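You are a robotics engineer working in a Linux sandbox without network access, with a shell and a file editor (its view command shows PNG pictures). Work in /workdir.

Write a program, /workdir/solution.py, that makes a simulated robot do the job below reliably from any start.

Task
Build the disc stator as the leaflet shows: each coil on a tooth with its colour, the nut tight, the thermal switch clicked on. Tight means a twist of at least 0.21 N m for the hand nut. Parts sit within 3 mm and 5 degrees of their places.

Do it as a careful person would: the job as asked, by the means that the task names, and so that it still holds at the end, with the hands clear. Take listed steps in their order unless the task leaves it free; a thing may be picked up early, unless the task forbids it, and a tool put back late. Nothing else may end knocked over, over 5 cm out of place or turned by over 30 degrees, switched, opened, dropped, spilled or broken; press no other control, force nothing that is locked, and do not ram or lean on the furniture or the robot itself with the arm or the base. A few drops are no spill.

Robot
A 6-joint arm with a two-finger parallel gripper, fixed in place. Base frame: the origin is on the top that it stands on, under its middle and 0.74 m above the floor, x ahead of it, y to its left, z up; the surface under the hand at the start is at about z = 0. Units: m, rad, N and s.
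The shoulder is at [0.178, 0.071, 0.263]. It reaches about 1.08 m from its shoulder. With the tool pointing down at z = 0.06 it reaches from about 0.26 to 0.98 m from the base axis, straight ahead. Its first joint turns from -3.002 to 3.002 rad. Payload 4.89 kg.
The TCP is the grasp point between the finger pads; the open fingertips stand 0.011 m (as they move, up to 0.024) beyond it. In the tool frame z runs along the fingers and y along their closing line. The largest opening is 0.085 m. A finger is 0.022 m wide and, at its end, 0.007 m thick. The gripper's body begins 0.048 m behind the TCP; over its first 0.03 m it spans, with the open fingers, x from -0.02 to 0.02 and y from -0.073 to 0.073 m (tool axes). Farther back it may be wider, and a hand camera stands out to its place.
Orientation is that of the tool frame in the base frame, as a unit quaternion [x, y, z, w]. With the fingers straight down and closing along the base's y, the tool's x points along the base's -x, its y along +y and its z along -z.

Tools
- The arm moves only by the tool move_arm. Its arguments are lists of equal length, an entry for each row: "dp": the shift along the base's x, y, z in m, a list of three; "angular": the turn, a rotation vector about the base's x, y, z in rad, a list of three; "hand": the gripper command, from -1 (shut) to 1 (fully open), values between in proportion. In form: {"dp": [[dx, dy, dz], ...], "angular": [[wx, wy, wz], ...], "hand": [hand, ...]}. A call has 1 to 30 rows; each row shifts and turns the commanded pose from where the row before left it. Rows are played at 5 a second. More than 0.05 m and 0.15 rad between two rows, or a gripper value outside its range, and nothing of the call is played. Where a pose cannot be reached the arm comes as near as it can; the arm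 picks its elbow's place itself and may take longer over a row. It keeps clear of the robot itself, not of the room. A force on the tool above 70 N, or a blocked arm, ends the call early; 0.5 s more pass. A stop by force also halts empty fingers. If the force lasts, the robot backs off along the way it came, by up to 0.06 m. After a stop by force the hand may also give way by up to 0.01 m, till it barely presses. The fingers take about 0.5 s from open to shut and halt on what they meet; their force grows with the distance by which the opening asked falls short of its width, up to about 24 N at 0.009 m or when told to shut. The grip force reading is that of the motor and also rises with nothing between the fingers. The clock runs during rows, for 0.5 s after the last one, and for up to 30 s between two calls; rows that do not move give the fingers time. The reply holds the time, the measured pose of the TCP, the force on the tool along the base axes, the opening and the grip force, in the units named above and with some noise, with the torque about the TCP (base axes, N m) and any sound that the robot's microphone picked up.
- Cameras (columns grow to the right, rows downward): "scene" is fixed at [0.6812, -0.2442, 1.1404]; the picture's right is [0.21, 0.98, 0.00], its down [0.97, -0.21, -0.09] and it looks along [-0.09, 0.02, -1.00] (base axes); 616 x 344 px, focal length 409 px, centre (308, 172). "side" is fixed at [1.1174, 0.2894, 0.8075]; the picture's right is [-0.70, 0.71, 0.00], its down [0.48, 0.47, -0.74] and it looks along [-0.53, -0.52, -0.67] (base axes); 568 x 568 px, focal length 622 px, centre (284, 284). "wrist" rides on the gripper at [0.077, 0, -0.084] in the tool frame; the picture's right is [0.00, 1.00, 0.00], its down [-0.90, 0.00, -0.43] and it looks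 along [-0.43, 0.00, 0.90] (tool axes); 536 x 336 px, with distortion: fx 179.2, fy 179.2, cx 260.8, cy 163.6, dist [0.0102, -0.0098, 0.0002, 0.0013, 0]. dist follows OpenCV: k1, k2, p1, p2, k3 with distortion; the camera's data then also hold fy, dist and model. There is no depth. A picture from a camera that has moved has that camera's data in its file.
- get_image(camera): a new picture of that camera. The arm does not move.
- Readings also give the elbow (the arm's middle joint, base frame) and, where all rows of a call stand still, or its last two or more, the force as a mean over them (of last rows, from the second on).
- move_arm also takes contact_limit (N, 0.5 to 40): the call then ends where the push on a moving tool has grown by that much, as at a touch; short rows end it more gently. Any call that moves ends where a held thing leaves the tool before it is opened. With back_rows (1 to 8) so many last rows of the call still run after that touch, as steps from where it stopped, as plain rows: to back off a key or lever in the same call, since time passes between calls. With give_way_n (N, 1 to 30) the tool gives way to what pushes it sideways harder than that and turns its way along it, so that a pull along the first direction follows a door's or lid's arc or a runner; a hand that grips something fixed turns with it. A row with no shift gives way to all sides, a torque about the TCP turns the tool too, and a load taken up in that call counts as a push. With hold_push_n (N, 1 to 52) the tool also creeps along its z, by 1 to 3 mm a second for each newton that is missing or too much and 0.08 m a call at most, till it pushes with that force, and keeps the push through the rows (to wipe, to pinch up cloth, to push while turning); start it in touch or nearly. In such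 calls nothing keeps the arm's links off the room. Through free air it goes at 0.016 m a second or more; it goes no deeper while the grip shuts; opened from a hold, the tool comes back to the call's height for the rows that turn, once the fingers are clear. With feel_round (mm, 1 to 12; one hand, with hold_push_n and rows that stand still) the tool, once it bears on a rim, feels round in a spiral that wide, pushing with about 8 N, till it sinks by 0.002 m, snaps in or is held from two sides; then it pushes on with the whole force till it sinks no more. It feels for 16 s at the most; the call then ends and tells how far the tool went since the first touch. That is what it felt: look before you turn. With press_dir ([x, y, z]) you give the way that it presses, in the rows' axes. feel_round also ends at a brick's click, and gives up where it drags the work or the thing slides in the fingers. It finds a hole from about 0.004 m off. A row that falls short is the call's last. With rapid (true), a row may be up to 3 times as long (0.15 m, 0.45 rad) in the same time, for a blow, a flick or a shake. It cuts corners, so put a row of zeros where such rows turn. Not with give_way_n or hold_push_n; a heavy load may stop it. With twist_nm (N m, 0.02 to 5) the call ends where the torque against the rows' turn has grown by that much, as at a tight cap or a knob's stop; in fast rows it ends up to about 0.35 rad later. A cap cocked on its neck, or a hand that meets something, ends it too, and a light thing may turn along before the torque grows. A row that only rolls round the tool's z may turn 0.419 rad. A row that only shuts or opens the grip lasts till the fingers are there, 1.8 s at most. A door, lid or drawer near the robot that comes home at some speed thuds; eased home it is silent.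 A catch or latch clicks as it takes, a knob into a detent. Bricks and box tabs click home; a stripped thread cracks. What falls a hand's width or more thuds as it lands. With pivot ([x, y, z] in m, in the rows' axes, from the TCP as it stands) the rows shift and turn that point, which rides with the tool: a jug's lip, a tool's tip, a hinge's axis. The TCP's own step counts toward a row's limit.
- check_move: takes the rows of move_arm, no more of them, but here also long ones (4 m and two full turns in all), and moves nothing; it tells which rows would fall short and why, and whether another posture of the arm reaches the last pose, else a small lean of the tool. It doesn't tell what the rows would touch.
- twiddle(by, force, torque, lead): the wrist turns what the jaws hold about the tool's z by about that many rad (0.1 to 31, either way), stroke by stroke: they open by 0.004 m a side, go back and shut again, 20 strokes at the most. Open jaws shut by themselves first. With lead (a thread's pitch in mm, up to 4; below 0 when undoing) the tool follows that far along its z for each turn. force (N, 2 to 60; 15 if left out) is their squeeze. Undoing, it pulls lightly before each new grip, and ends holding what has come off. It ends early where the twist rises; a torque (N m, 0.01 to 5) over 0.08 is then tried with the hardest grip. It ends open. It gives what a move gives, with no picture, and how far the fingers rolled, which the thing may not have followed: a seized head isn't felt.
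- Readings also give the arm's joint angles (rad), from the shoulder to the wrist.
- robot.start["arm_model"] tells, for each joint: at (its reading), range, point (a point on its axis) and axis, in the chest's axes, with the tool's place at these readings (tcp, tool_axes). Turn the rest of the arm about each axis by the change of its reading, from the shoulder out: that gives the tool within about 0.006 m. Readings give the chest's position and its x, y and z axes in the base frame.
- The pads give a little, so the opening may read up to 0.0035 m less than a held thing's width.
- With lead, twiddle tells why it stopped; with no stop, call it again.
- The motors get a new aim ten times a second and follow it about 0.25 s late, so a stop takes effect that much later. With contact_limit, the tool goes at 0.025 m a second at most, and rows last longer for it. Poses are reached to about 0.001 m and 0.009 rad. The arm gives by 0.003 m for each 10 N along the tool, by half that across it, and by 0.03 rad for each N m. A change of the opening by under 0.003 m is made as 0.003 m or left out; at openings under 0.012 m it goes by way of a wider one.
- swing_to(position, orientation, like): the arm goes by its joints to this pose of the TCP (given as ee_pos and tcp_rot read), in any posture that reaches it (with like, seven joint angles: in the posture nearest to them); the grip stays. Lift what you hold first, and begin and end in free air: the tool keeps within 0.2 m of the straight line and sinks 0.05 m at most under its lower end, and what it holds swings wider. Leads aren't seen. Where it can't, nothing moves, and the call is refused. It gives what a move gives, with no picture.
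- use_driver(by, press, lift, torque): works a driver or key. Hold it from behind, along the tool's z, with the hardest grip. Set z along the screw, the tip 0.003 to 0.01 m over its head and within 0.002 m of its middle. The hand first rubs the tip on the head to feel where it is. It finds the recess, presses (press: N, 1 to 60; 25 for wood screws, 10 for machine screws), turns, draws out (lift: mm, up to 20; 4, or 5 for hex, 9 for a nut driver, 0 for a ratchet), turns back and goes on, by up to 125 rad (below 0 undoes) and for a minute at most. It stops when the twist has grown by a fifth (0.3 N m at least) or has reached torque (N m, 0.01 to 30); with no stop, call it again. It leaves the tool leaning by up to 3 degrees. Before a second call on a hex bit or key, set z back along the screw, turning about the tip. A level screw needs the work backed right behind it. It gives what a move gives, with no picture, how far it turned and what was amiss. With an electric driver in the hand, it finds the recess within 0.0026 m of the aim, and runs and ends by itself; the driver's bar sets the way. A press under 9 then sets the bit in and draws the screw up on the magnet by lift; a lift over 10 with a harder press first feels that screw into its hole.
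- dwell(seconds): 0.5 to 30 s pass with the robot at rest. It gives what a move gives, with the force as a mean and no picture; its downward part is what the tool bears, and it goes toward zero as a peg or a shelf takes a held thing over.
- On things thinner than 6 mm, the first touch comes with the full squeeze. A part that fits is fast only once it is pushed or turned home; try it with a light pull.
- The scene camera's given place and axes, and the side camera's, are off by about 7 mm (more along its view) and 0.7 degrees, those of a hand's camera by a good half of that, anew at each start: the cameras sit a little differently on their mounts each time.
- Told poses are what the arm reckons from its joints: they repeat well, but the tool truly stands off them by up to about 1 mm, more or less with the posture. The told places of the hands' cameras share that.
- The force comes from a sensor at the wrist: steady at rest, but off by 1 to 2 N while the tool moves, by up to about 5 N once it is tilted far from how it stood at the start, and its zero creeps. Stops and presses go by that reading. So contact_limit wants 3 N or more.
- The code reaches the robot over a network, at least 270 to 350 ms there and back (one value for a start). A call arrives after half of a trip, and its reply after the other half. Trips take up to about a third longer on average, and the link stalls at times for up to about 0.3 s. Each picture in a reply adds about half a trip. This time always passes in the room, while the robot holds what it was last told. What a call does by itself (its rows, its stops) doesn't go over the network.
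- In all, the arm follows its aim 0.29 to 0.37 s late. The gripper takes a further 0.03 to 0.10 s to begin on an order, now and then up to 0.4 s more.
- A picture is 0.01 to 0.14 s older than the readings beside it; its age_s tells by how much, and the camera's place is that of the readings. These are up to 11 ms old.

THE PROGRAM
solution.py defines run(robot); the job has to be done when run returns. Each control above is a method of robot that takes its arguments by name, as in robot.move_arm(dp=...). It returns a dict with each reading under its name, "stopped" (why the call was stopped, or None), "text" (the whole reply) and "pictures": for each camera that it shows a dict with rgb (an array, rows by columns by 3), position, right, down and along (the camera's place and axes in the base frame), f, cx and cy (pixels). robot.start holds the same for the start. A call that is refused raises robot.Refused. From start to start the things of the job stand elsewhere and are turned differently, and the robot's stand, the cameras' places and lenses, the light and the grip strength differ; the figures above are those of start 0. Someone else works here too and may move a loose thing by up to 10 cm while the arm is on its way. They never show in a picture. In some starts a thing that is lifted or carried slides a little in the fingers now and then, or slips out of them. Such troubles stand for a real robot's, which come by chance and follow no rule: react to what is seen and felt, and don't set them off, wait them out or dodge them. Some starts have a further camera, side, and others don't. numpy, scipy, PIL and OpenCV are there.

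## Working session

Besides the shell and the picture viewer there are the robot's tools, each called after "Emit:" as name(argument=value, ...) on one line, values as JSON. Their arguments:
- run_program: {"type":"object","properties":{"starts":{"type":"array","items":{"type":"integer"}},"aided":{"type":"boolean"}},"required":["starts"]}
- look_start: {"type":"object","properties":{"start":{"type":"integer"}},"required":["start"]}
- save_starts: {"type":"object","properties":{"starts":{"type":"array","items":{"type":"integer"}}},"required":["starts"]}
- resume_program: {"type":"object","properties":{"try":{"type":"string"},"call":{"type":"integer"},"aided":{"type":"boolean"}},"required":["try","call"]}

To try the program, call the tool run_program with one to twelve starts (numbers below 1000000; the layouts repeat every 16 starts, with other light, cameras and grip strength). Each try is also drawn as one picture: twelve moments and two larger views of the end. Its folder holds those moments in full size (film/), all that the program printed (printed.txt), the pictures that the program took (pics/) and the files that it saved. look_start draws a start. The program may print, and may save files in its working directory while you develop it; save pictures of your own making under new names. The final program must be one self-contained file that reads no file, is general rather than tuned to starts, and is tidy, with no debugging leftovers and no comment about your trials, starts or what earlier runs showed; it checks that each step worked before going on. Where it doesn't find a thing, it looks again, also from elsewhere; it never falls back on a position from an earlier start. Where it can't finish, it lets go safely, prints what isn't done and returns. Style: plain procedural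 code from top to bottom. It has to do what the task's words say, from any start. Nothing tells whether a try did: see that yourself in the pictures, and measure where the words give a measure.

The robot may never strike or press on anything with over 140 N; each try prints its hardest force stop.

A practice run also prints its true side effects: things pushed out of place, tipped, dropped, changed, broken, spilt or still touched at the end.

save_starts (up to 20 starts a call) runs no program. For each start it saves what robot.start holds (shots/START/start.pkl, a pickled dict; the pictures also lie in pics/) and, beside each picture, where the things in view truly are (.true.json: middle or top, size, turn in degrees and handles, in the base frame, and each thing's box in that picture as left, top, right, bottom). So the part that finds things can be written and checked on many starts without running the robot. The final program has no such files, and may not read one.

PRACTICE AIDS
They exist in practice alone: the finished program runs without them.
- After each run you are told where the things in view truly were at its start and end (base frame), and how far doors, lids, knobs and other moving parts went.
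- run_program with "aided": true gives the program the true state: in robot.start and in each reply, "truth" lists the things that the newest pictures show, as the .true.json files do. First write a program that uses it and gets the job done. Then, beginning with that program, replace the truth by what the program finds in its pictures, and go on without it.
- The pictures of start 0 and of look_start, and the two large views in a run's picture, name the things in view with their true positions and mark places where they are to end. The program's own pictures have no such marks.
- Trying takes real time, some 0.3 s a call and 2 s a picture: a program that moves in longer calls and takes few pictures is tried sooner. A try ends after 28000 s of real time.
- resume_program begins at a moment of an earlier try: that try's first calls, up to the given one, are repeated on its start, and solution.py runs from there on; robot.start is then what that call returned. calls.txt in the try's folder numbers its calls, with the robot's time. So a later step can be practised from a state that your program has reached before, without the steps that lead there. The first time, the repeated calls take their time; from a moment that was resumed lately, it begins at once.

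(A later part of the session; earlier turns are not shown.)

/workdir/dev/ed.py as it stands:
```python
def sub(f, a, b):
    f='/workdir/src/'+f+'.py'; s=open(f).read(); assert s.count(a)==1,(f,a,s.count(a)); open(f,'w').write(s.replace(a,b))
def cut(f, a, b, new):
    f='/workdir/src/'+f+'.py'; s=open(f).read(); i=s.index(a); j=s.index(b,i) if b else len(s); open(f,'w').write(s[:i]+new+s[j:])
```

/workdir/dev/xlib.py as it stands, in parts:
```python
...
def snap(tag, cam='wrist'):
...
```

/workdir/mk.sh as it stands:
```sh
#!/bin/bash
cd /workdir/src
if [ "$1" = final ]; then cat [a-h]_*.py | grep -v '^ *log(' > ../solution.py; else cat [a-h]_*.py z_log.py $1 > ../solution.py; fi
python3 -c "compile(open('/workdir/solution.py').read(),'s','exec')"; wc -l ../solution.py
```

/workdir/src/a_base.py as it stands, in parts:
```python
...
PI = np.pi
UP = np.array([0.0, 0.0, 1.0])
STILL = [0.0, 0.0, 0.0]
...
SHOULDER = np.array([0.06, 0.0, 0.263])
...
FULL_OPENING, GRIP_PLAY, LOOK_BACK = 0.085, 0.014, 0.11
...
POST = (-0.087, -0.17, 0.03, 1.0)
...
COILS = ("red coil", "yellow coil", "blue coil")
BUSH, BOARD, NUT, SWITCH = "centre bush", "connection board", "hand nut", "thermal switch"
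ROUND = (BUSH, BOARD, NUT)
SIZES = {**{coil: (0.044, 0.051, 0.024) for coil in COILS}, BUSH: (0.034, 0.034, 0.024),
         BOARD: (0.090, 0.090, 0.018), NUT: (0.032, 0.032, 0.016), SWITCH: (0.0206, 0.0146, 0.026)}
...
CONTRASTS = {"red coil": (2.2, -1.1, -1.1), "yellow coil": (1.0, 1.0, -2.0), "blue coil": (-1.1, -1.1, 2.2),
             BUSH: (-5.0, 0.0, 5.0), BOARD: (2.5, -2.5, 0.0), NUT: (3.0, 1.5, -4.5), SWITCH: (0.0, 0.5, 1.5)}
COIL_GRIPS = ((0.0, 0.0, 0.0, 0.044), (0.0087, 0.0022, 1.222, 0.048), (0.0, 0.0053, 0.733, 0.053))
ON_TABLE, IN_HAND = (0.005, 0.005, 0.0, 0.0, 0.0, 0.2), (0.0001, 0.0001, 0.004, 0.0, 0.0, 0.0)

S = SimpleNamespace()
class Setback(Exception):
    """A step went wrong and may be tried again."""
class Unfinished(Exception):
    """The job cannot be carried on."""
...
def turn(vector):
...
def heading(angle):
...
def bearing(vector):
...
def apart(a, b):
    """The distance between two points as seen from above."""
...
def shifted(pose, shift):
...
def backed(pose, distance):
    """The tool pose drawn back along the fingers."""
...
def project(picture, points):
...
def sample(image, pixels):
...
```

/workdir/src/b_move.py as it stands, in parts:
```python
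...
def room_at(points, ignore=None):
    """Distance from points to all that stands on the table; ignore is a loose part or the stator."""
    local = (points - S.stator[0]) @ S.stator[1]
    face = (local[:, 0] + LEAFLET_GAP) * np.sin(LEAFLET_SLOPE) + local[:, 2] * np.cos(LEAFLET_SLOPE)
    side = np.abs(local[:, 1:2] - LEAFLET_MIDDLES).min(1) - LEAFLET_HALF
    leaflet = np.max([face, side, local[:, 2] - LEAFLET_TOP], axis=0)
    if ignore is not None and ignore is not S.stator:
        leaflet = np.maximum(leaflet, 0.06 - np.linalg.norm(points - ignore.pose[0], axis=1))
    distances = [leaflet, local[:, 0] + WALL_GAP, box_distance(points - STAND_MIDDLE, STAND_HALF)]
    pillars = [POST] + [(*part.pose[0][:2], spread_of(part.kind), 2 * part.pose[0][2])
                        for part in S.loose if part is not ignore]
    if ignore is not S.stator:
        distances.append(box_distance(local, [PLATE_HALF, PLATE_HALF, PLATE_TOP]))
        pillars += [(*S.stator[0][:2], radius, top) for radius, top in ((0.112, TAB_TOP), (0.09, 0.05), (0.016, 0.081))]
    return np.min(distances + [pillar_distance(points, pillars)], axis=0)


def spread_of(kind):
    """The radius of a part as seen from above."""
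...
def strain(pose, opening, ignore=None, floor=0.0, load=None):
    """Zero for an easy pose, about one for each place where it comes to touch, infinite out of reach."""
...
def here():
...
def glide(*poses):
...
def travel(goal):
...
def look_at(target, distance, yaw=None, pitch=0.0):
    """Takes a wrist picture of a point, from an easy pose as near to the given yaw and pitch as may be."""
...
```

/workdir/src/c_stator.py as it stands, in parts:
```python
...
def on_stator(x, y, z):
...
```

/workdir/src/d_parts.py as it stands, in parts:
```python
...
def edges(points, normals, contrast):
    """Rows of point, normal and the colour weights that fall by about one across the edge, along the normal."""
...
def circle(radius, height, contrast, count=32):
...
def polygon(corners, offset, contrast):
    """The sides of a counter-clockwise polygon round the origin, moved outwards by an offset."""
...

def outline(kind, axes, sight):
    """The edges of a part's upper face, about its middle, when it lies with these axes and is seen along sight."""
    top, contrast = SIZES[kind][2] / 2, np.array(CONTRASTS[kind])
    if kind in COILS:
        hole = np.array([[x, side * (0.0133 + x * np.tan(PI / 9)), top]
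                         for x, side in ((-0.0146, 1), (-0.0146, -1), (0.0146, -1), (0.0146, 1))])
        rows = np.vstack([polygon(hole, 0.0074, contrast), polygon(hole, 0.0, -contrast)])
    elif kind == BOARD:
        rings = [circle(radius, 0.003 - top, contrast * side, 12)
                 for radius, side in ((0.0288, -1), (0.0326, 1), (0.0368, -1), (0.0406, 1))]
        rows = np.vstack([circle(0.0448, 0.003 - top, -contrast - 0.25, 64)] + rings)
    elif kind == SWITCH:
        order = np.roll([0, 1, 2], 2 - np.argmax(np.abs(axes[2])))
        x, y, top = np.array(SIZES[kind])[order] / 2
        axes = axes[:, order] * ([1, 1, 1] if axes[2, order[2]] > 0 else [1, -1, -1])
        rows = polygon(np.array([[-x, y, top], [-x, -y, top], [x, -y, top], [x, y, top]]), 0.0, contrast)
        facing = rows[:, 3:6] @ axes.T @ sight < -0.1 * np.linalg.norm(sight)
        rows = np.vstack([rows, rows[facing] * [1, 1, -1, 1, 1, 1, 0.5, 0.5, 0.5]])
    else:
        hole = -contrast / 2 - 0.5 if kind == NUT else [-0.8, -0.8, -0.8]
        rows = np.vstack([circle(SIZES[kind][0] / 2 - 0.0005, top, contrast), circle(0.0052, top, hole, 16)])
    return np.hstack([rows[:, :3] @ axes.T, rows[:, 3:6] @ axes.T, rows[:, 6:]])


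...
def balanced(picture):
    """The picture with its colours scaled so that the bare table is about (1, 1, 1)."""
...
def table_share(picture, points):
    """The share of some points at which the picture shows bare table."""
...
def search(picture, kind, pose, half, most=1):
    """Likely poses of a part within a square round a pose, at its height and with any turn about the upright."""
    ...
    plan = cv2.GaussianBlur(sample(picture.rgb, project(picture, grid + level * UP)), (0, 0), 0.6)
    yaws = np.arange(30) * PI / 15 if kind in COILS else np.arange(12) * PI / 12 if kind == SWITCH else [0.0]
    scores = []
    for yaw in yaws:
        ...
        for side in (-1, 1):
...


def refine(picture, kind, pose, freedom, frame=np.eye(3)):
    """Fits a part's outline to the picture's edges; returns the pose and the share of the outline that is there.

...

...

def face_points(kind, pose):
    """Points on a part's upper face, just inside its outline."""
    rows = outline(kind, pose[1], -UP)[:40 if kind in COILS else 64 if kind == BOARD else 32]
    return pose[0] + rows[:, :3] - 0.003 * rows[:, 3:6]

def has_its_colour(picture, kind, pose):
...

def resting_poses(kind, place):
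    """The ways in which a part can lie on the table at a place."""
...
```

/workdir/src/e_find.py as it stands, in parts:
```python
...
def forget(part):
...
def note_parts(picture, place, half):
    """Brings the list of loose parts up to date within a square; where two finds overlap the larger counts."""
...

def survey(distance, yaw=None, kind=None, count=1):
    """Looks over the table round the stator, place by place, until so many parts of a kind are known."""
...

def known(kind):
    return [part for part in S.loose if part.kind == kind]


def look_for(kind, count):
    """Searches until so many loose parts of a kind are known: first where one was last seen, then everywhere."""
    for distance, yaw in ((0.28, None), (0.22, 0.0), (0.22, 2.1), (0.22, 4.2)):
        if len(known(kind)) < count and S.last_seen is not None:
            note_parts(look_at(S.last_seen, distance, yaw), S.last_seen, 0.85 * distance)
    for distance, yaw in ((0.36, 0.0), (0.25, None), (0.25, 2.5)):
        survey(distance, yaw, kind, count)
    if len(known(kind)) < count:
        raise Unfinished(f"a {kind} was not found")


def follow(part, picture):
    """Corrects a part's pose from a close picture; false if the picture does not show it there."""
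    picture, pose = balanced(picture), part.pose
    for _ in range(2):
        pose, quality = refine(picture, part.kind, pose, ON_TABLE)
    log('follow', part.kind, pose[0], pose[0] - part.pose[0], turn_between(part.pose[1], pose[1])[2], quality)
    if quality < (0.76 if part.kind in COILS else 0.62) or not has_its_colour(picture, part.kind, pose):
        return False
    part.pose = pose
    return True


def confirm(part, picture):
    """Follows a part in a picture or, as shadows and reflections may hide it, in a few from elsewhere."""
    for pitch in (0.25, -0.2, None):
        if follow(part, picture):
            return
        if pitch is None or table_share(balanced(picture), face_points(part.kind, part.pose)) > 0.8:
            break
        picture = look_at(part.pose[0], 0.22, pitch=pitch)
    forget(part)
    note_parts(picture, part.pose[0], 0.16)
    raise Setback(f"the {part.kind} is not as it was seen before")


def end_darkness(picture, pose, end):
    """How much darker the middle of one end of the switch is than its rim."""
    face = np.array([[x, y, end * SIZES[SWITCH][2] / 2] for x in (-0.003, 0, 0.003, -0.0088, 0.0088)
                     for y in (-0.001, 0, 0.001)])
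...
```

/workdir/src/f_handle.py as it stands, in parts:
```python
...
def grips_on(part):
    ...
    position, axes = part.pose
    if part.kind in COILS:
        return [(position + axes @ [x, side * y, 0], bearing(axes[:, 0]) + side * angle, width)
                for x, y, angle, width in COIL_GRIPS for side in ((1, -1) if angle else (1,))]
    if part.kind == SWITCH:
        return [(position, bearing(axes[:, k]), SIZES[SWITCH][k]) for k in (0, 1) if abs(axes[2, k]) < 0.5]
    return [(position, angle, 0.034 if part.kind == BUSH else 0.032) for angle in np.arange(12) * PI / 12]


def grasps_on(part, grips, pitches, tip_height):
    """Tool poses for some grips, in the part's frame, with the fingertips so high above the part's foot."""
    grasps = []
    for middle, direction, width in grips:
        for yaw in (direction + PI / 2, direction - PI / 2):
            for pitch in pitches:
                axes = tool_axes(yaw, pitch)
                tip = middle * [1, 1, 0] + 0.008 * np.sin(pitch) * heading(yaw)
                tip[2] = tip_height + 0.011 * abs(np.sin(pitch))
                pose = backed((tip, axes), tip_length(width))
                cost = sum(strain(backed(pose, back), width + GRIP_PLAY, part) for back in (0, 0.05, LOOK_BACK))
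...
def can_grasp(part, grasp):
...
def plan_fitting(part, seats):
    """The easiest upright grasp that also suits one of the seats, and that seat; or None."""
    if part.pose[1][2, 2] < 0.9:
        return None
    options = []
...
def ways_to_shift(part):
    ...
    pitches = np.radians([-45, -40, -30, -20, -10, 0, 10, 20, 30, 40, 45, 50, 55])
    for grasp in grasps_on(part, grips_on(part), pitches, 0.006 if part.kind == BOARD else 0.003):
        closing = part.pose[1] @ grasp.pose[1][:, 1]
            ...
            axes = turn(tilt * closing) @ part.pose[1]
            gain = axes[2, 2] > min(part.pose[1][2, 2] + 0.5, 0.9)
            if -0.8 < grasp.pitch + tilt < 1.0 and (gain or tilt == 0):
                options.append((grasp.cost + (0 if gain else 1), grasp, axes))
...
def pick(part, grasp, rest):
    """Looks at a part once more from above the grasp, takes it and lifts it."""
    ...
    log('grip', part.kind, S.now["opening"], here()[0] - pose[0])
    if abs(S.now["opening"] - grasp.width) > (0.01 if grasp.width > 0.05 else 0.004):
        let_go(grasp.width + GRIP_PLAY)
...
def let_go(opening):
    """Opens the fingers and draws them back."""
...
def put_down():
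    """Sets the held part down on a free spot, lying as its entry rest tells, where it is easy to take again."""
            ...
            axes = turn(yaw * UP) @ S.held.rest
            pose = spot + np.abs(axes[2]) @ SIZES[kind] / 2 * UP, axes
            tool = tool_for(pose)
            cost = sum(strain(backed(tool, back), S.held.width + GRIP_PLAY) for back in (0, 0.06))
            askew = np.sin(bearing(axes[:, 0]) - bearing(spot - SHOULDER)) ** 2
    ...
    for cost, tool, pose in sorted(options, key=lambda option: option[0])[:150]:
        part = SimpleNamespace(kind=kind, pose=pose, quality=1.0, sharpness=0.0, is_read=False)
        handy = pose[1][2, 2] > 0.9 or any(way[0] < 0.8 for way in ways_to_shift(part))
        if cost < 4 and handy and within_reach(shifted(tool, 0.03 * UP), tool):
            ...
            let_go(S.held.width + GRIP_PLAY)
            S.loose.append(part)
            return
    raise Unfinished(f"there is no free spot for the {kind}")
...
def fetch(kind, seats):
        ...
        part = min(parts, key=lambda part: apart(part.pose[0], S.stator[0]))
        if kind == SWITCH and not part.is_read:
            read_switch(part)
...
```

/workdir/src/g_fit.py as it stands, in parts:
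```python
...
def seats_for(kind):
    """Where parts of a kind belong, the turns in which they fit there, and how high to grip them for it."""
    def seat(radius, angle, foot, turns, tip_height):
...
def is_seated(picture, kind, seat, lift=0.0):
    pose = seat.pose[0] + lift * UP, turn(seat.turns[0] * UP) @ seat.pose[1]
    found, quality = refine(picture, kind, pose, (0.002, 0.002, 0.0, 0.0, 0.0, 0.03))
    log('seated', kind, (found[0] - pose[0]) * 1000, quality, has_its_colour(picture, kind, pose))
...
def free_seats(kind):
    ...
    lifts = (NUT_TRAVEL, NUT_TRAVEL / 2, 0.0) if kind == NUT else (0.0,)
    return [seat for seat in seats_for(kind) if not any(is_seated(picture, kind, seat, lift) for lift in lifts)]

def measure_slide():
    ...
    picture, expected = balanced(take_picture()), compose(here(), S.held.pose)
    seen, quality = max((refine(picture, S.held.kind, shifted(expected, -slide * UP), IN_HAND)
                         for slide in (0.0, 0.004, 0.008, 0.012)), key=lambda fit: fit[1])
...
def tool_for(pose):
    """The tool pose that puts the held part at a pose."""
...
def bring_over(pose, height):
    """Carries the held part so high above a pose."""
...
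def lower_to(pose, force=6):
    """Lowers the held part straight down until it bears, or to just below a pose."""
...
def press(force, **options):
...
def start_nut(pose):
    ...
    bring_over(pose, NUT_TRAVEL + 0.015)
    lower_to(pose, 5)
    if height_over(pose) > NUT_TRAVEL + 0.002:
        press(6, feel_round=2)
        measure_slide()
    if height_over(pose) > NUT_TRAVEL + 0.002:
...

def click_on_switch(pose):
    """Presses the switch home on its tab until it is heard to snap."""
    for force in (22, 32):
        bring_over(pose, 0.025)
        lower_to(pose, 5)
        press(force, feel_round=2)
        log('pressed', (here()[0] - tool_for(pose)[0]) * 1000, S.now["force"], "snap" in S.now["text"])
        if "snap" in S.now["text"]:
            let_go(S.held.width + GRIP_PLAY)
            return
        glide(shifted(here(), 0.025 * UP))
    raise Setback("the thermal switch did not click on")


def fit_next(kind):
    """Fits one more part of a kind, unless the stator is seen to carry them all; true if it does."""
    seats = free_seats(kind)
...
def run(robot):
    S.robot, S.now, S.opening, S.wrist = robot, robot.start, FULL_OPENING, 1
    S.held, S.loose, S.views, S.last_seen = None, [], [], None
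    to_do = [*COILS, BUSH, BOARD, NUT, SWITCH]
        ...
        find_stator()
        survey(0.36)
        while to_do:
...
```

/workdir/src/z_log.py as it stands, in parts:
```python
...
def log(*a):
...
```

View /workdir/tmp/m.png

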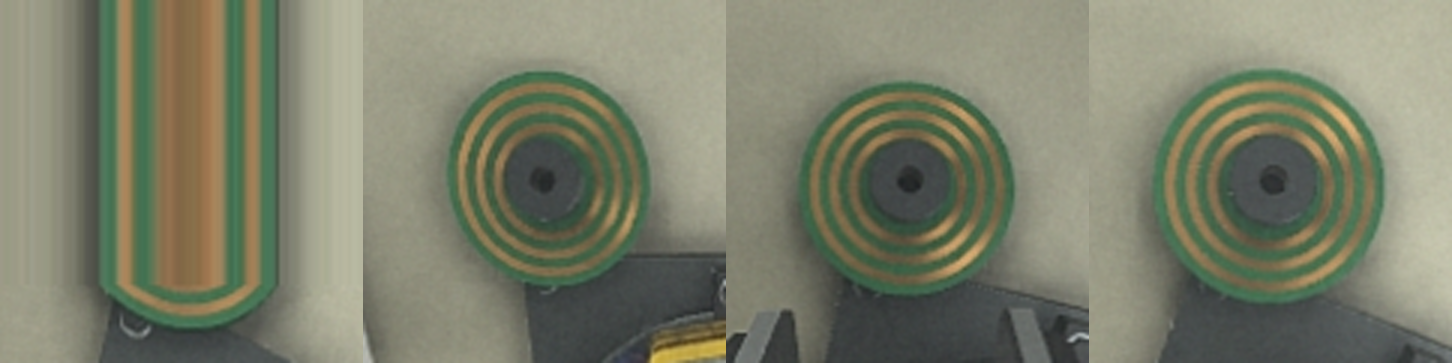

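```bash
cd /workdir; grep -E 'c401|c406' runs/033_start64/log.txt | grep -o 'heard: [a-z, ]*'; cp -r src src_v1; cd dev; python3 - <<'E'
from ed import *
sub('a_base','''ON_TABLE, IN_HAND = (0.005, 0.005, 0.0, 0.0, 0.0, 0.2), (0.0001, 0.0001, 0.004, 0.0, 0.0, 0.0)
''','''COIL_HOLE = np.array([[-0.0146, 0.008, 0], [-0.0146, -0.008, 0], [0.0146, -0.0186, 0], [0.0146, 0.0186, 0]])
COIL_WALL = 0.0074

# How far a part may be shifted along, and turned about, the base's axes when it is fitted to a picture.
ON_TABLE, ON_SEAT = (0.005, 0.005, 0.0, 0.0, 0.0, 0.2), (0.002, 0.002, 0.0, 0.0, 0.0, 0.03)
IN_HAND, ANYHOW = (0.0001, 0.0001, 0.004, 0.0, 0.0, 0.0), (0.005, 0.005, 0.005, 0.2, 0.2, 0.2)
''')
cut('d_parts','def outline','    elif kind == BOARD','''def hull_of(kind):
    """Points round both faces of a part, about its middle."""
    x, y, z = np.array(SIZES[kind]) / 2
    if kind in COILS:
        rim = polygon(COIL_HOLE, COIL_WALL, STILL)[:, :3]
    elif kind == SWITCH:
        rim = np.array([[-x, y, 0], [-x, -y, 0], [x, -y, 0], [x, y, 0]])
    else:
        rim = circle(x, 0.0, STILL)[:, :3]
    return np.vstack([rim + z * UP, rim - z * UP])


def depth_of(kind, axes):
    """How far a part with these axes reaches below its middle."""
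    return -(hull_of(kind) @ axes[2]).min()


def on_side(axes):
    return abs(axes[2, 2]) < 0.5


def silhouette(kind, axes, sight):
    points = hull_of(kind) @ axes.T
    flat = points[:, :2] - points[:, 2:] * sight[:2] / sight[2]
    order = cv2.convexHull(np.float32(flat * 1000), returnPoints=False).ravel()
    order = np.append(order, order[0])
    steps = np.diff(flat[order], axis=0)
    lengths = np.append(0, np.cumsum(np.linalg.norm(steps, axis=1)))
    marks = (np.arange(48) + 0.5) / 48 * lengths[-1]
    normals = [heading(bearing(steps[k]) - PI / 2) for k in np.searchsorted(lengths, marks) - 1]
    return edges(np.column_stack([np.interp(marks, lengths, line) for line in points[order].T]), normals,
                 CONTRASTS[kind])


def outline(kind, axes, sight):
    """The edges by which a part is known, about its middle, when it lies with these axes and is seen along sight."""
    top, contrast = SIZES[kind][2] / 2, np.array(CONTRASTS[kind])
    if kind != SWITCH and on_side(axes):
        return silhouette(kind, axes, sight)
    if kind in COILS:
        hole = COIL_HOLE + top * UP
        rows = np.vstack([polygon(hole, COIL_WALL, contrast), polygon(hole, 0.0, -contrast)])
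''')
sub('d_parts','''    yaws = np.arange(30) * PI / 15 if kind in COILS else np.arange(12) * PI / 12 if kind == SWITCH else [0.0]
''','''    yaws = np.arange(30 if kind in COILS else 15 if kind == SWITCH or on_side(pose[1]) else 1) * PI / 15
''')
cut('d_parts','def refine','def face_points','''def refine(pictures, kind, pose, freedom):
    """Fits a part's outline to the edges in some pictures; returns the pose and the share of the outline found."""
    outlines = [outline(kind, pose[1], pose[0] - picture.position) for picture in pictures]
    sources = np.repeat(np.arange(len(pictures)), [len(rows) for rows in outlines])
    freedom = np.array(freedom) * [1, 1, 1, 1, 1, kind not in ROUND or on_side(pose[1])]
    contrasts, offsets = np.vstack(outlines)[:, None, 6:], np.arange(-16, 17) / 4

    def moved(values):
        return pose[0] + (values * freedom)[:3], turn((values * freedom)[3:])

    def shown(values, outwards=0.0):
        position, rotation = moved(values)
        return np.vstack([project(picture, position + (rows[:, :3] + outwards * rows[:, 3:6]) @ rotation.T)
                          for picture, rows in zip(pictures, outlines)])

    def misses(values):
        return np.append(((shown(values) - found) * normals).sum(1) * strong, 0.3 * values)

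    values = np.zeros(6)
    for nearness in (4.0, 2.5, 1.5):
        pixels = shown(values)
        normals = shown(values, 0.0005) - pixels
        normals /= np.linalg.norm(normals, axis=1, keepdims=True) + 1e-9
        lines = pixels[:, None] + offsets[:, None] * normals[:, None]
        profile = np.vstack([sample(picture.rgb, lines[sources == k]) for k, picture in enumerate(pictures)])
        profile = (profile * contrasts).sum(2)
        fall = profile[:, :-8] - profile[:, 8:]
        peak = (fall * np.exp(-0.5 * (offsets[4:-4] / nearness) ** 2)).argmax(1)
        strength = fall[np.arange(len(fall)), peak]
        weight = np.maximum(fall - 0.6 * strength[:, None], 1e-9) * (np.abs(np.arange(25) - peak[:, None]) <= 5)
        found = pixels + normals * ((weight @ offsets[4:-4]) / weight.sum(1))[:, None]
        strong = strength > 0.2
        values = least_squares(misses, values, loss="soft_l1", f_scale=0.4, max_nfev=12).x
    position, rotation = moved(values)
    slack = 0.5 + 0.0003 * pictures[0].focal[0] / np.linalg.norm(position - pictures[0].position)
    there = strong & (np.abs(misses(values)[:-6]) < slack)
    return (position, rotation @ pose[1]), there.sum() / (40 * len(pictures) if kind == SWITCH else len(there))


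''')
sub('d_parts','''[:40 if kind in COILS else 64 if kind == BOARD else 32]''','''[:64 if kind == BOARD else 32 if kind in ROUND else 40]''')
cut('d_parts','def resting_poses',None,'''def resting_poses(kind, place, toppled=False):
    """The ways in which a part lies on the table at a place, as it was laid out or also after toppling."""
    ways = [np.eye(3)]
    if kind == SWITCH or toppled and kind != BOARD:
        rolls = (0, PI, 1.92) if kind in COILS else (0, PI / 2) if kind == SWITCH else (0,)
        ways += [turn([0, PI / 2, 0]) @ turn(roll * UP) for roll in rolls]
    return [(np.array([*place[:2], depth_of(kind, axes)]), axes) for axes in ways]


def loose_part(kind, pose, quality=1.0, sharpness=0.0, is_flat=True):
    return SimpleNamespace(kind=kind, pose=pose, quality=quality, sharpness=sharpness, is_flat=is_flat, is_read=False)


def parts_in(picture, kind, place, half):
    """The parts of a kind that the picture shows on the table, within a square round a place; best first."""
    parts = []
    for rest in resting_poses(kind, place):
        for pose in search(picture, kind, rest, half, most=40):
            ring = pose[0] + circle(spread_of(kind) + 0.012, 0.0, STILL)[:, :3]
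            if table_share(picture, ring) > 0.4 and has_its_colour(picture, kind, pose):
                pose, quality = refine([picture], kind, pose, ON_TABLE)
                sharpness = quality / np.sqrt(np.linalg.norm(pose[0] - picture.position))
                if quality > (0.8 if kind == SWITCH else 0.5 if kind == BOARD else 0.6):
                    parts.append(loose_part(kind, pose, quality, sharpness))
    return sorted(parts, key=lambda part: -part.quality)


def fit_anyhow(pictures, kind, place):
    """The pose and quality of a part that may lie raised, aslant or on its side, where the first picture shows it."""
    ray, fits = place - pictures[0].position, []
    for rest, axes in resting_poses(kind, place, toppled=True):
        for lift in np.arange(0, 0.056, 0.007):
            guess = place + ray * (rest[2] + lift - place[2]) / ray[2], axes
            for position, turned in search(pictures[0], kind, guess, 0.015):
                leans = [STILL] + [0.4 * heading(angle) for angle in np.arange(6) * PI / 3 if lift]
                fits += [refine(pictures, kind, (position, turn(lean) @ turned), ANYHOW) for lean in leans]
    for _ in range(3):
        fits = [refine(pictures, kind, pose, ANYHOW) for pose, _ in sorted(fits, key=lambda fit: -fit[1])[:8]]
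    return max(fits, key=lambda fit: fit[1], default=(None, 0.0))
''')
sub('e_find','refine(picture, part.kind','refine([picture], part.kind')
sub('g_fit','refine(picture, kind, pose, (0.002, 0.002, 0.0, 0.0, 0.0, 0.03))','refine([picture], kind, pose, ON_SEAT)')
sub('g_fit','refine(picture, S.held.kind','refine([picture], S.held.kind')
cut('e_find','def survey','def follow','''def known(kind):
    return [part for part in S.loose if part.kind == kind]


def is_accounted_for(kind, place):
    taken = [part.pose[0] for part in known(kind)] + [seat.pose[0] for seat in S.filled]
    return any(apart(place, other) < 0.008 and abs(place[2] - other[2]) < 0.012 for other in taken)


def examine(kind, place):
    """Looks at a place from three sides, and notes a part of this kind there, however it lies."""
    pictures = [balanced(look_at(place, 0.2, yaw, 0.1)) for yaw in (0.0, 2.1, 4.2)]
    pose, quality = fit_anyhow(pictures, kind, place)
    log('examine', kind, place, pose and (pose[0], pose[1][:, 2]), quality, pose and [has_its_colour(p, kind, pose) for p in pictures])
    if quality > 0.5 and sum(has_its_colour(picture, kind, pose) for picture in pictures) > 1:
        if not is_accounted_for(kind, pose[0]):
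            S.loose = [part for part in S.loose if part.is_flat or apart(part.pose[0], pose[0]) > 0.02]
            S.loose.append(loose_part(kind, pose, quality, np.inf, is_flat=False))


def odd_places(picture, kind, place, half):
    """Places where the picture hints at a part that does not lie flat on the table; the likeliest first."""
    hints = []
    for rest in resting_poses(kind, place, toppled=True):
        for lift in (0.0, 0.012, 0.024, 0.048):
            for pose in search(picture, kind, shifted(rest, lift * UP), half, most=15):
                if has_its_colour(picture, kind, pose) and room_at(pose[0][None], S.stator)[0] > 0:
                    pose, quality = refine([picture], kind, pose, ANYHOW)
                    hints.append((quality, pose[0]))
    places = []
    for quality, hint in sorted(hints, key=lambda hint: -hint[0]):
        if quality > 0.45 and all(apart(hint, other) > 0.025 for other in places):
            places.append(hint)
            log('hint', kind, hint, quality, is_accounted_for(kind, hint))
    return [hint for hint in places if not is_accounted_for(kind, hint)]


def overview():
    """Views that together show the table round the stator: the place looked at, the distance and the yaw."""
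    places = [(0.12, 0.3), (-0.1, 0.3), (-0.14, 0), (-0.1, -0.3), (0.12, -0.3), (0.12, 0)]
    return [(on_stator(x, y, 0), 0.36, None) for x, y in places]


def survey(views):
    for place, distance, yaw in views:
        note_parts(look_at(place, distance, yaw), place, 0.85 * distance)


def look_for(kind, count):
    """Searches until so many loose parts of a kind are known: first where one was last seen, then everywhere."""
    views = [(S.last_seen, distance, yaw) for distance, yaw in ((0.28, None), (0.22, 0.0), (0.22, 2.1), (0.22, 4.2))
             if S.last_seen is not None] + [(place, distance, 0.0) for place, distance, _ in overview()]
    views += [(on_stator(x, side * y, 0), 0.25, yaw) for yaw in (None, 2.5)
              for x, side in ((0.28, 1), (0.07, -1), (-0.14, 1)) for y in np.arange(-2, 3) * 0.24]
    for place, distance, yaw in views:
        if len(known(kind)) < count:
            survey([(place, distance, yaw)])
        if len(known(kind)) < count and distance < 0.3:
            for hint in odd_places(S.views[-1], kind, place, 0.85 * distance)[:2]:
                if len(known(kind)) < count:
                    examine(kind, hint)
    if len(known(kind)) < count:
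        raise Unfinished(f"a {kind} was not found")


''')
sub('e_find','''    if quality < (0.76 if part.kind in COILS else 0.62) or not has_its_colour(picture, part.kind, pose):''','''    least = 0.45 if not part.is_flat else 0.76 if part.kind in COILS else 0.62
    if quality < least or not has_its_colour(picture, part.kind, pose):''')
cut('e_find','def confirm','def end_darkness','''def confirm(part, picture):
    """Follows a part in a picture or, as shadows and reflections may hide it, in a few from elsewhere."""
    for pitch in (0.25, -0.2, None):
        if follow(part, picture):
            return
        is_gone = table_share(balanced(picture), face_points(part.kind, part.pose)) > 0.8
        if pitch is None or is_gone:
            break
        picture = look_at(part.pose[0], 0.22, pitch=pitch)
    forget(part)
    if not is_gone:
        examine(part.kind, part.pose[0])
    raise Setback(f"the {part.kind} is not as it was seen before")


''')
sub('g_fit','survey(0.36)','survey(overview())')
sub('g_fit','S.held, S.loose, S.views, S.last_seen = None, [], [], None','S.held, S.last_seen, S.loose, S.filled, S.views = None, None, [], [], []')
sub('g_fit','''    return [seat for seat in seats_for(kind) if not any(is_seated(picture, kind, seat, lift) for lift in lifts)]''','''    seats = [(any(is_seated(picture, kind, seat, lift) for lift in lifts), seat) for seat in seats_for(kind)]
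    S.filled = [seat for is_filled, seat in seats if is_filled]
    return [seat for is_filled, seat in seats if not is_filled]''')
sub('g_fit','''        lower_to(pose, 5)
        press(force, feel_round=2)
''','''        lower_to(pose, 5)
        heard = S.now["text"]
        press(force, feel_round=0 if "snap" in heard else 2)
''') if 0 else None
cut('g_fit','def click_on_switch','def fit_next','''def click_on_switch(pose):
    """Presses the switch home on its tab until it is heard to snap."""
    for force in (22, 32):
        bring_over(pose, 0.025)
        lower_to(pose, 5)
        if "snap" not in S.now["text"]:
            press(force, feel_round=2)
        log('pressed', (here()[0] - tool_for(pose)[0]) * 1000, S.now["force"], "snap" in S.now["text"])
        if "snap" in S.now["text"]:
            let_go(S.held.width + GRIP_PLAY)
            return
        glide(shifted(here(), 0.025 * UP))
    raise Setback("the thermal switch did not click on")


''')
# handling
cut('f_handle','    if part.kind in COILS:\n        return [(position +','    return [(position, angle','''    if part.kind == SWITCH:
        return [(position, bearing(axes[:, k]), SIZES[SWITCH][k]) for k in range(3) if abs(axes[2, k]) < 0.6]
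    if on_side(axes):
        return [(position, bearing(axes[:, 2]) + angle, SIZES[part.kind][k]) for angle, k in ((PI / 2, 1), (0, 2))]
    if part.kind in COILS:
        return [(position + axes @ [x, side * y, 0], bearing(axes[:, 0]) + side * angle, width)
                for x, y, angle, width in COIL_GRIPS for side in ((1, -1) if angle else (1,))]
''')
sub('f_handle','''    grasps = []
    for middle, direction, width in grips:''','''    grasps = []
    foot = depth_of(part.kind, part.pose[1]) if on_side(part.pose[1]) else SIZES[part.kind][2] / 2
    for middle, direction, width in grips:''')
sub('f_handle','''                tip = middle * [1, 1, 0] + 0.008 * np.sin(pitch) * heading(yaw)
                tip[2] = tip_height + 0.011 * abs(np.sin(pitch))
''','''                tip = middle + 0.008 * np.sin(pitch) * heading(yaw)
                tip[2] += tip_height - foot + 0.011 * abs(np.sin(pitch))
''')
sub('f_handle','    if part.pose[1][2, 2] < 0.9:\n        return None','    if part.pose[1][2, 2] < 0.9 or not part.is_flat:\n        return None')
sub('f_handle','''    for grasp in grasps_on(part, grips_on(part), pitches, 0.006 if part.kind == BOARD else 0.003):''','''    heights = (0.006,) if part.kind == BOARD else (0.003,) if part.is_flat else (0.004, 0.011)
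    for grasp in sum((grasps_on(part, grips_on(part), pitches, height) for height in heights), []):''')
sub('f_handle','''            gain = axes[2, 2] > min(part.pose[1][2, 2] + 0.5, 0.9)
''','''            upright = axes[2, 2] if part.kind == SWITCH else abs(axes[2, 2])
            gain = upright > min(part.pose[1][2, 2] + 0.5, 0.7)
''')
sub('f_handle','(0.01 if grasp.width > 0.05 else 0.004)','(0.004 if grasp.width < 0.05 and part.is_flat else 0.012)')
sub('f_handle','''            pose = spot + np.abs(axes[2]) @ SIZES[kind] / 2 * UP, axes
''','''            pose = spot + depth_of(kind, axes) * UP, axes
''')
sub('f_handle','''            cost = sum(strain(backed(tool, back), S.held.width + GRIP_PLAY) for back in (0, 0.06))''','''            cost = sum(strain(backed(tool, back), S.held.width + GRIP_PLAY, floor=-0.004) for back in (0, 0.06))''')
sub('f_handle','''        part = SimpleNamespace(kind=kind, pose=pose, quality=1.0, sharpness=0.0, is_read=False)
        handy = pose[1][2, 2] > 0.9 or any''','''        part = loose_part(kind, pose)
        handy = abs(pose[1][2, 2]) > 0.7 or any''')
sub('f_handle','''            S.loose.append(part)
            return''','''            S.last_seen = pose[0] * [1, 1, 0]
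            return''')
sub('f_handle','if kind == SWITCH and not part.is_read:','if kind == SWITCH and part.is_flat and not part.is_read:')
sub('b_move','''    pillars = [POST] + [(*part.pose[0][:2], spread_of(part.kind), 2 * part.pose[0][2])
                        for part in S.loose if part is not ignore]''','''    pillars = [POST] + [(*part.pose[0][:2], spread_of(part.kind), part.top) for part in S.loose if part is not ignore]''')
sub('d_parts','''    return SimpleNamespace(kind=kind, pose=pose, quality=quality, sharpness=sharpness, is_flat=is_flat, is_read=False)''','''    return SimpleNamespace(kind=kind, pose=pose, top=pose[0][2] + depth_of(kind, pose[1]), quality=quality,
                           sharpness=sharpness, is_flat=is_flat, is_read=False)''')
E
cat > ../src/z_x.py <<'E'

import random
DONE = {}
_fetch = fetch
def fetch(kind, seats):
    """dev only: mislays each kind of part on purpose, to exercise the recovery."""
    n = DONE[kind] = DONE.get(kind, 0) + 1
    rng = random.Random(hash((round(S.stator[0][0], 5), len(kind), n)))
    if n > 1 or kind not in KINDS: return _fetch(kind, seats)
    mode = rng.choice(MODES) if kind not in (BOARD, SWITCH) else 'edge'
    if mode == 'side':
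        look_for(kind, len(seats))
        for part in sorted(known(kind), key=lambda p: abs(apart(p.pose[0], SHOULDER) - 0.6)):
            gs = sorted(grasps_on(part, grips_on(part), np.radians([-45, 45]), 0.003), key=lambda g: g.cost + 0.2 * rng.random())
            gs = [g for g in gs[:6] if g.cost < 1.5 and can_grasp(part, g)]
            if gs:
                g = gs[0]; closing = part.pose[1] @ g.pose[1][:, 1]
                pick(part, g, turn(-np.sign(g.pitch) * PI / 2 * closing) @ part.pose[1])
                real = globals()['ways_to_shift']; globals()['ways_to_shift'] = lambda p: [(0,)]
                try: put_down()
                finally: globals()['ways_to_shift'] = real
                break
    else:
        pose = _fetch(kind, seats)
        a = rng.uniform(-2.2, 2.2); r = rng.uniform(0.075, 0.135) / (max(abs(np.cos(a)), abs(np.sin(a))) ** 0.7)
        spot = on_stator(r * np.cos(a), r * np.sin(a), (0.058 if kind != SWITCH and kind != NUT else 0.064) + SIZES[kind][2] / 2)
        travel(tool_for((spot, pose[1])))
        let_go(S.held.width + GRIP_PLAY); S.last_seen = spot * [1, 1, 0]
    t = [(t['centre'], t['tilt']) for c in ('side', 'scene') for t in S.robot.r.get_image(camera=c).get('truth', []) if t['name'] == kind and apart(t['centre'], S.last_seen) < 0.12]
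    log('INJECT', kind, mode, S.last_seen, t[:len(t) // 2 + 1])
    raise Setback('injected')
KINDS = list(SIZES); MODES = ('side', 'edge')
E
cd ..; ./mk.sh z_x.py
```

```text
heard: snap
heard: snap
1364 ../solution.py
```

Emit:
run_program(starts=[58,65,60,63], aided=true)

```text
start 58: the program ran to its end; ended at 147 s after 74 calls; force stops 0; side effects: none; picture: runs/034_start58/film.png
truly, at the start (base frame, m): red coil middle [0.481, -0.436, 0.012], turned 172.0 degrees; yellow coil middle [0.748, -0.139, 0.012], turned 89.0 degrees; blue coil middle [0.949, -0.39, 0.012], turned 142.0 degrees; red coil middle [0.93, -0.063, 0.012], turned -161.0 degrees; yellow coil middle [0.934, -0.213, 0.012], turned -122.0 degrees; blue coil middle [0.492, -0.147, 0.012], turned 13.0 degrees; red coil middle [0.567, -0.454, 0.012], turned 32.0 degrees; yellow coil middle [0.593, -0.116, 0.012], turned 1.0 degrees; blue coil middle [0.295, -0.271, 0.012], turned -121.0 degrees; centre bush middle [0.775, -0.29, 0.012], turned -116.0 degrees; connection board middle [0.254, -0.492, 0.009], turned 15.0 degrees; hand nut middle [0.301, -0.168, 0.008], turned 115.0 degrees; thermal switch middle [0.735, -0.052, 0.008], turned -177.0 degrees
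truly, at the end (base frame, m): red coil middle [0.481, -0.436, 0.012], turned 172.0 degrees; yellow coil middle [0.748, -0.139, 0.012], turned 89.0 degrees; blue coil middle [0.949, -0.39, 0.012], turned 142.0 degrees; red coil middle [0.93, -0.063, 0.012], turned -161.0 degrees; yellow coil middle [0.934, -0.213, 0.012], turned -122.0 degrees; blue coil middle [0.492, -0.147, 0.012], turned 13.0 degrees; red coil middle [0.67, -0.33, 0.032], turned 102.0 degrees; yellow coil middle [0.593, -0.116, 0.012], turned 1.0 degrees; blue coil middle [0.295, -0.271, 0.012], turned -121.0 degrees; centre bush middle [0.775, -0.29, 0.012], turned -116.0 degrees; connection board middle [0.254, -0.492, 0.009], turned 15.0 degrees; hand nut middle [0.301, -0.168, 0.008], turned 115.0 degrees; thermal switch middle [0.735, -0.052, 0.008], turned -177.0 degrees; leaflet middle [0.584, -0.608, 0.133], turned 178.0 degrees
Trying again: injected.
Stopped: a red coil lies out of reach. Not done: red coil, yellow coil, blue coil, centre bush, connection board, hand nut, thermal switch.

start 65: the program ran to its end; ended at 1744 s after 810 calls; force stops 0; side effects: none; picture: runs/034_start65/film.png
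truly, at the start (base frame, m): red coil middle [0.356, -0.377, 0.012], turned -86.0 degrees; yellow coil middle [0.679, -0.384, 0.012], turned -119.0 degrees; blue coil middle [0.844, -0.336, 0.012], turned 136.0 degrees; red coil middle [0.708, -0.247, 0.012], turned -162.0 degrees; yellow coil middle [0.758, -0.086, 0.012], turned -92.0 degrees; blue coil middle [0.464, -0.043, 0.012], turned 111.0 degrees; red coil middle [0.966, -0.168, 0.012], turned 43.0 degrees; yellow coil middle [0.237, -0.345, 0.012], turned 141.0 degrees; blue coil middle [0.274, -0.223, 0.012], turned 145.0 degrees; centre bush middle [0.762, -0.33, 0.012], turned -105.0 degrees; connection board middle [0.347, -0.114, 0.009], turned -110.0 degrees; hand nut middle [0.158, -0.255, 0.008], turned 4.0 degrees; thermal switch middle [0.831, -0.238, 0.008], turned 147.0 degrees; leaflet middle [0.529, -0.546, 0.133], turned -177.0 degrees
truly, at the end (base frame, m): red coil middle [0.467, -0.204, 0.034], turned 150.0 degrees; yellow coil middle [0.46, -0.245, 0.034], turned -171.0 degrees; blue coil middle [0.499, -0.177, 0.034], turned 110.0 degrees; red coil middle [0.521, -0.295, 0.034], turned -90.0 degrees; yellow coil middle [0.541, -0.178, 0.034], turned 70.0 degrees; blue coil middle [0.481, -0.281, 0.034], turned -130.0 degrees; red coil middle [0.573, -0.205, 0.034], turned 30.0 degrees; yellow coil middle [0.56, -0.282, 0.034], turned -50.0 degrees; blue coil middle [0.58, -0.246, 0.034], turned -10.0 degrees; centre bush middle [0.725, -0.263, 0.017], turned -22.0 degrees; connection board middle [0.347, -0.114, 0.009], turned -110.0 degrees; hand nut middle [0.158, -0.255, 0.008], turned 4.0 degrees; thermal switch middle [0.831, -0.238, 0.008], turned 147.0 degrees; scrap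 tray middle [0.025, -0.285, 0.015], turned -180.0 degrees; brush guard middle [-0.2, -0.26, 0.104], turned -180.0 degrees; leaflet middle [-0.1, -0.539, 0.133], turned -180.0 degrees
Trying again: injected.
Trying again: injected.
Trying again: injected.
Trying again: injected.
Trying again: the centre bush is not as it was seen before.
Trying again: the centre bush is not as it was seen before.
Trying again: the centre bush is not as it was seen before.
Trying again: the fingers did not close on the centre bush.
Stopped: a centre bush lies out of reach. Not done: centre bush, connection board, hand nut, thermal switch.

start 60: the program ran to its end; ended at 2588 s after 784 calls; force stops 0; side effects: none; picture: runs/034_start60/film.png
truly, at the start (base frame, m): red coil middle [0.451, -0.428, 0.012], turned -143.0 degrees; yellow coil middle [0.691, -0.25, 0.012], turned 148.0 degrees; blue coil middle [0.844, -0.449, 0.012], turned -57.0 degrees; red coil middle [0.602, -0.111, 0.012], turned 25.0 degrees; yellow coil middle [0.955, -0.233, 0.012], turned -137.0 degrees; blue coil middle [0.408, -0.106, 0.012], turned 31.0 degrees; red coil middle [0.707, -0.397, 0.012], turned 3.0 degrees; yellow coil middle [0.209, -0.34, 0.012], turned 114.0 degrees; blue coil middle [0.318, -0.286, 0.012], turned 131.0 degrees; centre bush middle [0.788, -0.208, 0.012], turned 49.0 degrees; connection board middle [0.352, -0.409, 0.009], turned 83.0 degrees; hand nut middle [0.254, -0.415, 0.008], turned -27.0 degrees; thermal switch middle [0.79, -0.3, 0.008], turned 27.0 degrees; leaflet middle [0.592, -0.598, 0.133], turned 179.0 degrees
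truly, at the end (base frame, m): red coil middle [0.467, -0.255, 0.034], turned 150.0 degrees; yellow coil middle [0.46, -0.296, 0.034], turned -170.0 degrees; blue coil middle [0.851, -0.107, 0.012], turned -10.0 degrees; red coil middle [0.52, -0.346, 0.034], turned -90.0 degrees; yellow coil middle [0.541, -0.228, 0.034], turned 70.0 degrees; blue coil middle [0.481, -0.332, 0.034], turned -130.0 degrees; red coil middle [0.573, -0.255, 0.034], turned 30.0 degrees; yellow coil middle [0.559, -0.332, 0.034], turned -50.0 degrees; blue coil middle [0.449, -0.136, 0.02], turned 67.0 degrees; centre bush middle [0.788, -0.208, 0.012], turned 49.0 degrees; connection board middle [0.352, -0.409, 0.009], turned 83.0 degrees; hand nut middle [0.254, -0.415, 0.008], turned -27.0 degrees; thermal switch middle [0.79, -0.3, 0.008], turned 27.0 degrees; scrap tray middle [0.025, -0.335, 0.015], turned -180.0 degrees; leaflet middle [-0.1, -0.589, 0.133], turned -180.0 degrees; new carbon brush middle [0.047, -0.22, 0.029], turned -180.0 degrees
Trying again: injected.
Trying again: injected.
Trying again: injected.
Trying again: the blue coil is not as it was seen before.
Stopped: a blue coil was not found. Not done: blue coil, centre bush, connection board, hand nut, thermal switch.

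start 63: the program ran to its end; ended at 319 s after 177 calls; force stops 0; side effects: none; picture: runs/034_start63/film.png
truly, at the start (base frame, m): red coil middle [0.221, -0.279, 0.012], turned -38.0 degrees; yellow coil middle [0.706, -0.287, 0.012], turned -7.0 degrees; blue coil middle [0.756, -0.41, 0.012], turned 135.0 degrees; red coil middle [0.875, -0.43, 0.012], turned -80.0 degrees; yellow coil middle [0.513, -0.046, 0.012], turned -30.0 degrees; blue coil middle [0.297, -0.167, 0.012], turned -34.0 degrees; red coil middle [0.833, -0.213, 0.012], turned -56.0 degrees; yellow coil middle [0.1, -0.341, 0.012], turned 101.0 degrees; blue coil middle [0.168, -0.446, 0.012], turned 161.0 degrees; centre bush middle [0.605, -0.072, 0.012], turned -160.0 degrees; connection board middle [0.326, -0.416, 0.009], turned -104.0 degrees; hand nut middle [0.439, -0.449, 0.008], turned -62.0 degrees; thermal switch middle [0.536, -0.45, 0.008], turned -3.0 degrees; leaflet middle [0.479, -0.602, 0.133], turned -177.0 degrees; leaflet middle [-0.15, -0.589, 0.133], turned -180.0 degrees
truly, at the end (base frame, m): red coil middle [0.522, -0.254, 0.034], turned 30.0 degrees; yellow coil middle [0.653, -0.213, 0.012], turned -88.0 degrees; blue coil middle [0.756, -0.41, 0.012], turned 135.0 degrees; red coil middle [0.417, -0.255, 0.034], turned 150.0 degrees; yellow coil middle [0.513, -0.046, 0.012], turned -30.0 degrees; blue coil middle [0.297, -0.167, 0.012], turned -34.0 degrees; red coil middle [0.47, -0.346, 0.034], turned -90.0 degrees; yellow coil middle [0.1, -0.341, 0.012], turned 101.0 degrees; blue coil middle [0.168, -0.446, 0.012], turned 161.0 degrees; centre bush middle [0.605, -0.072, 0.012], turned -160.0 degrees; connection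 board middle [0.326, -0.416, 0.009], turned -104.0 degrees; hand nut middle [0.439, -0.449, 0.008], turned -62.0 degrees; thermal switch middle [0.536, -0.45, 0.008], turned -3.0 degrees
Trying again: the fingers did not close on the red coil.
Trying again: injected.
Stopped: a yellow coil lies out of reach. Not done: yellow coil, blue coil, centre bush, connection board, hand nut, thermal switch.
```

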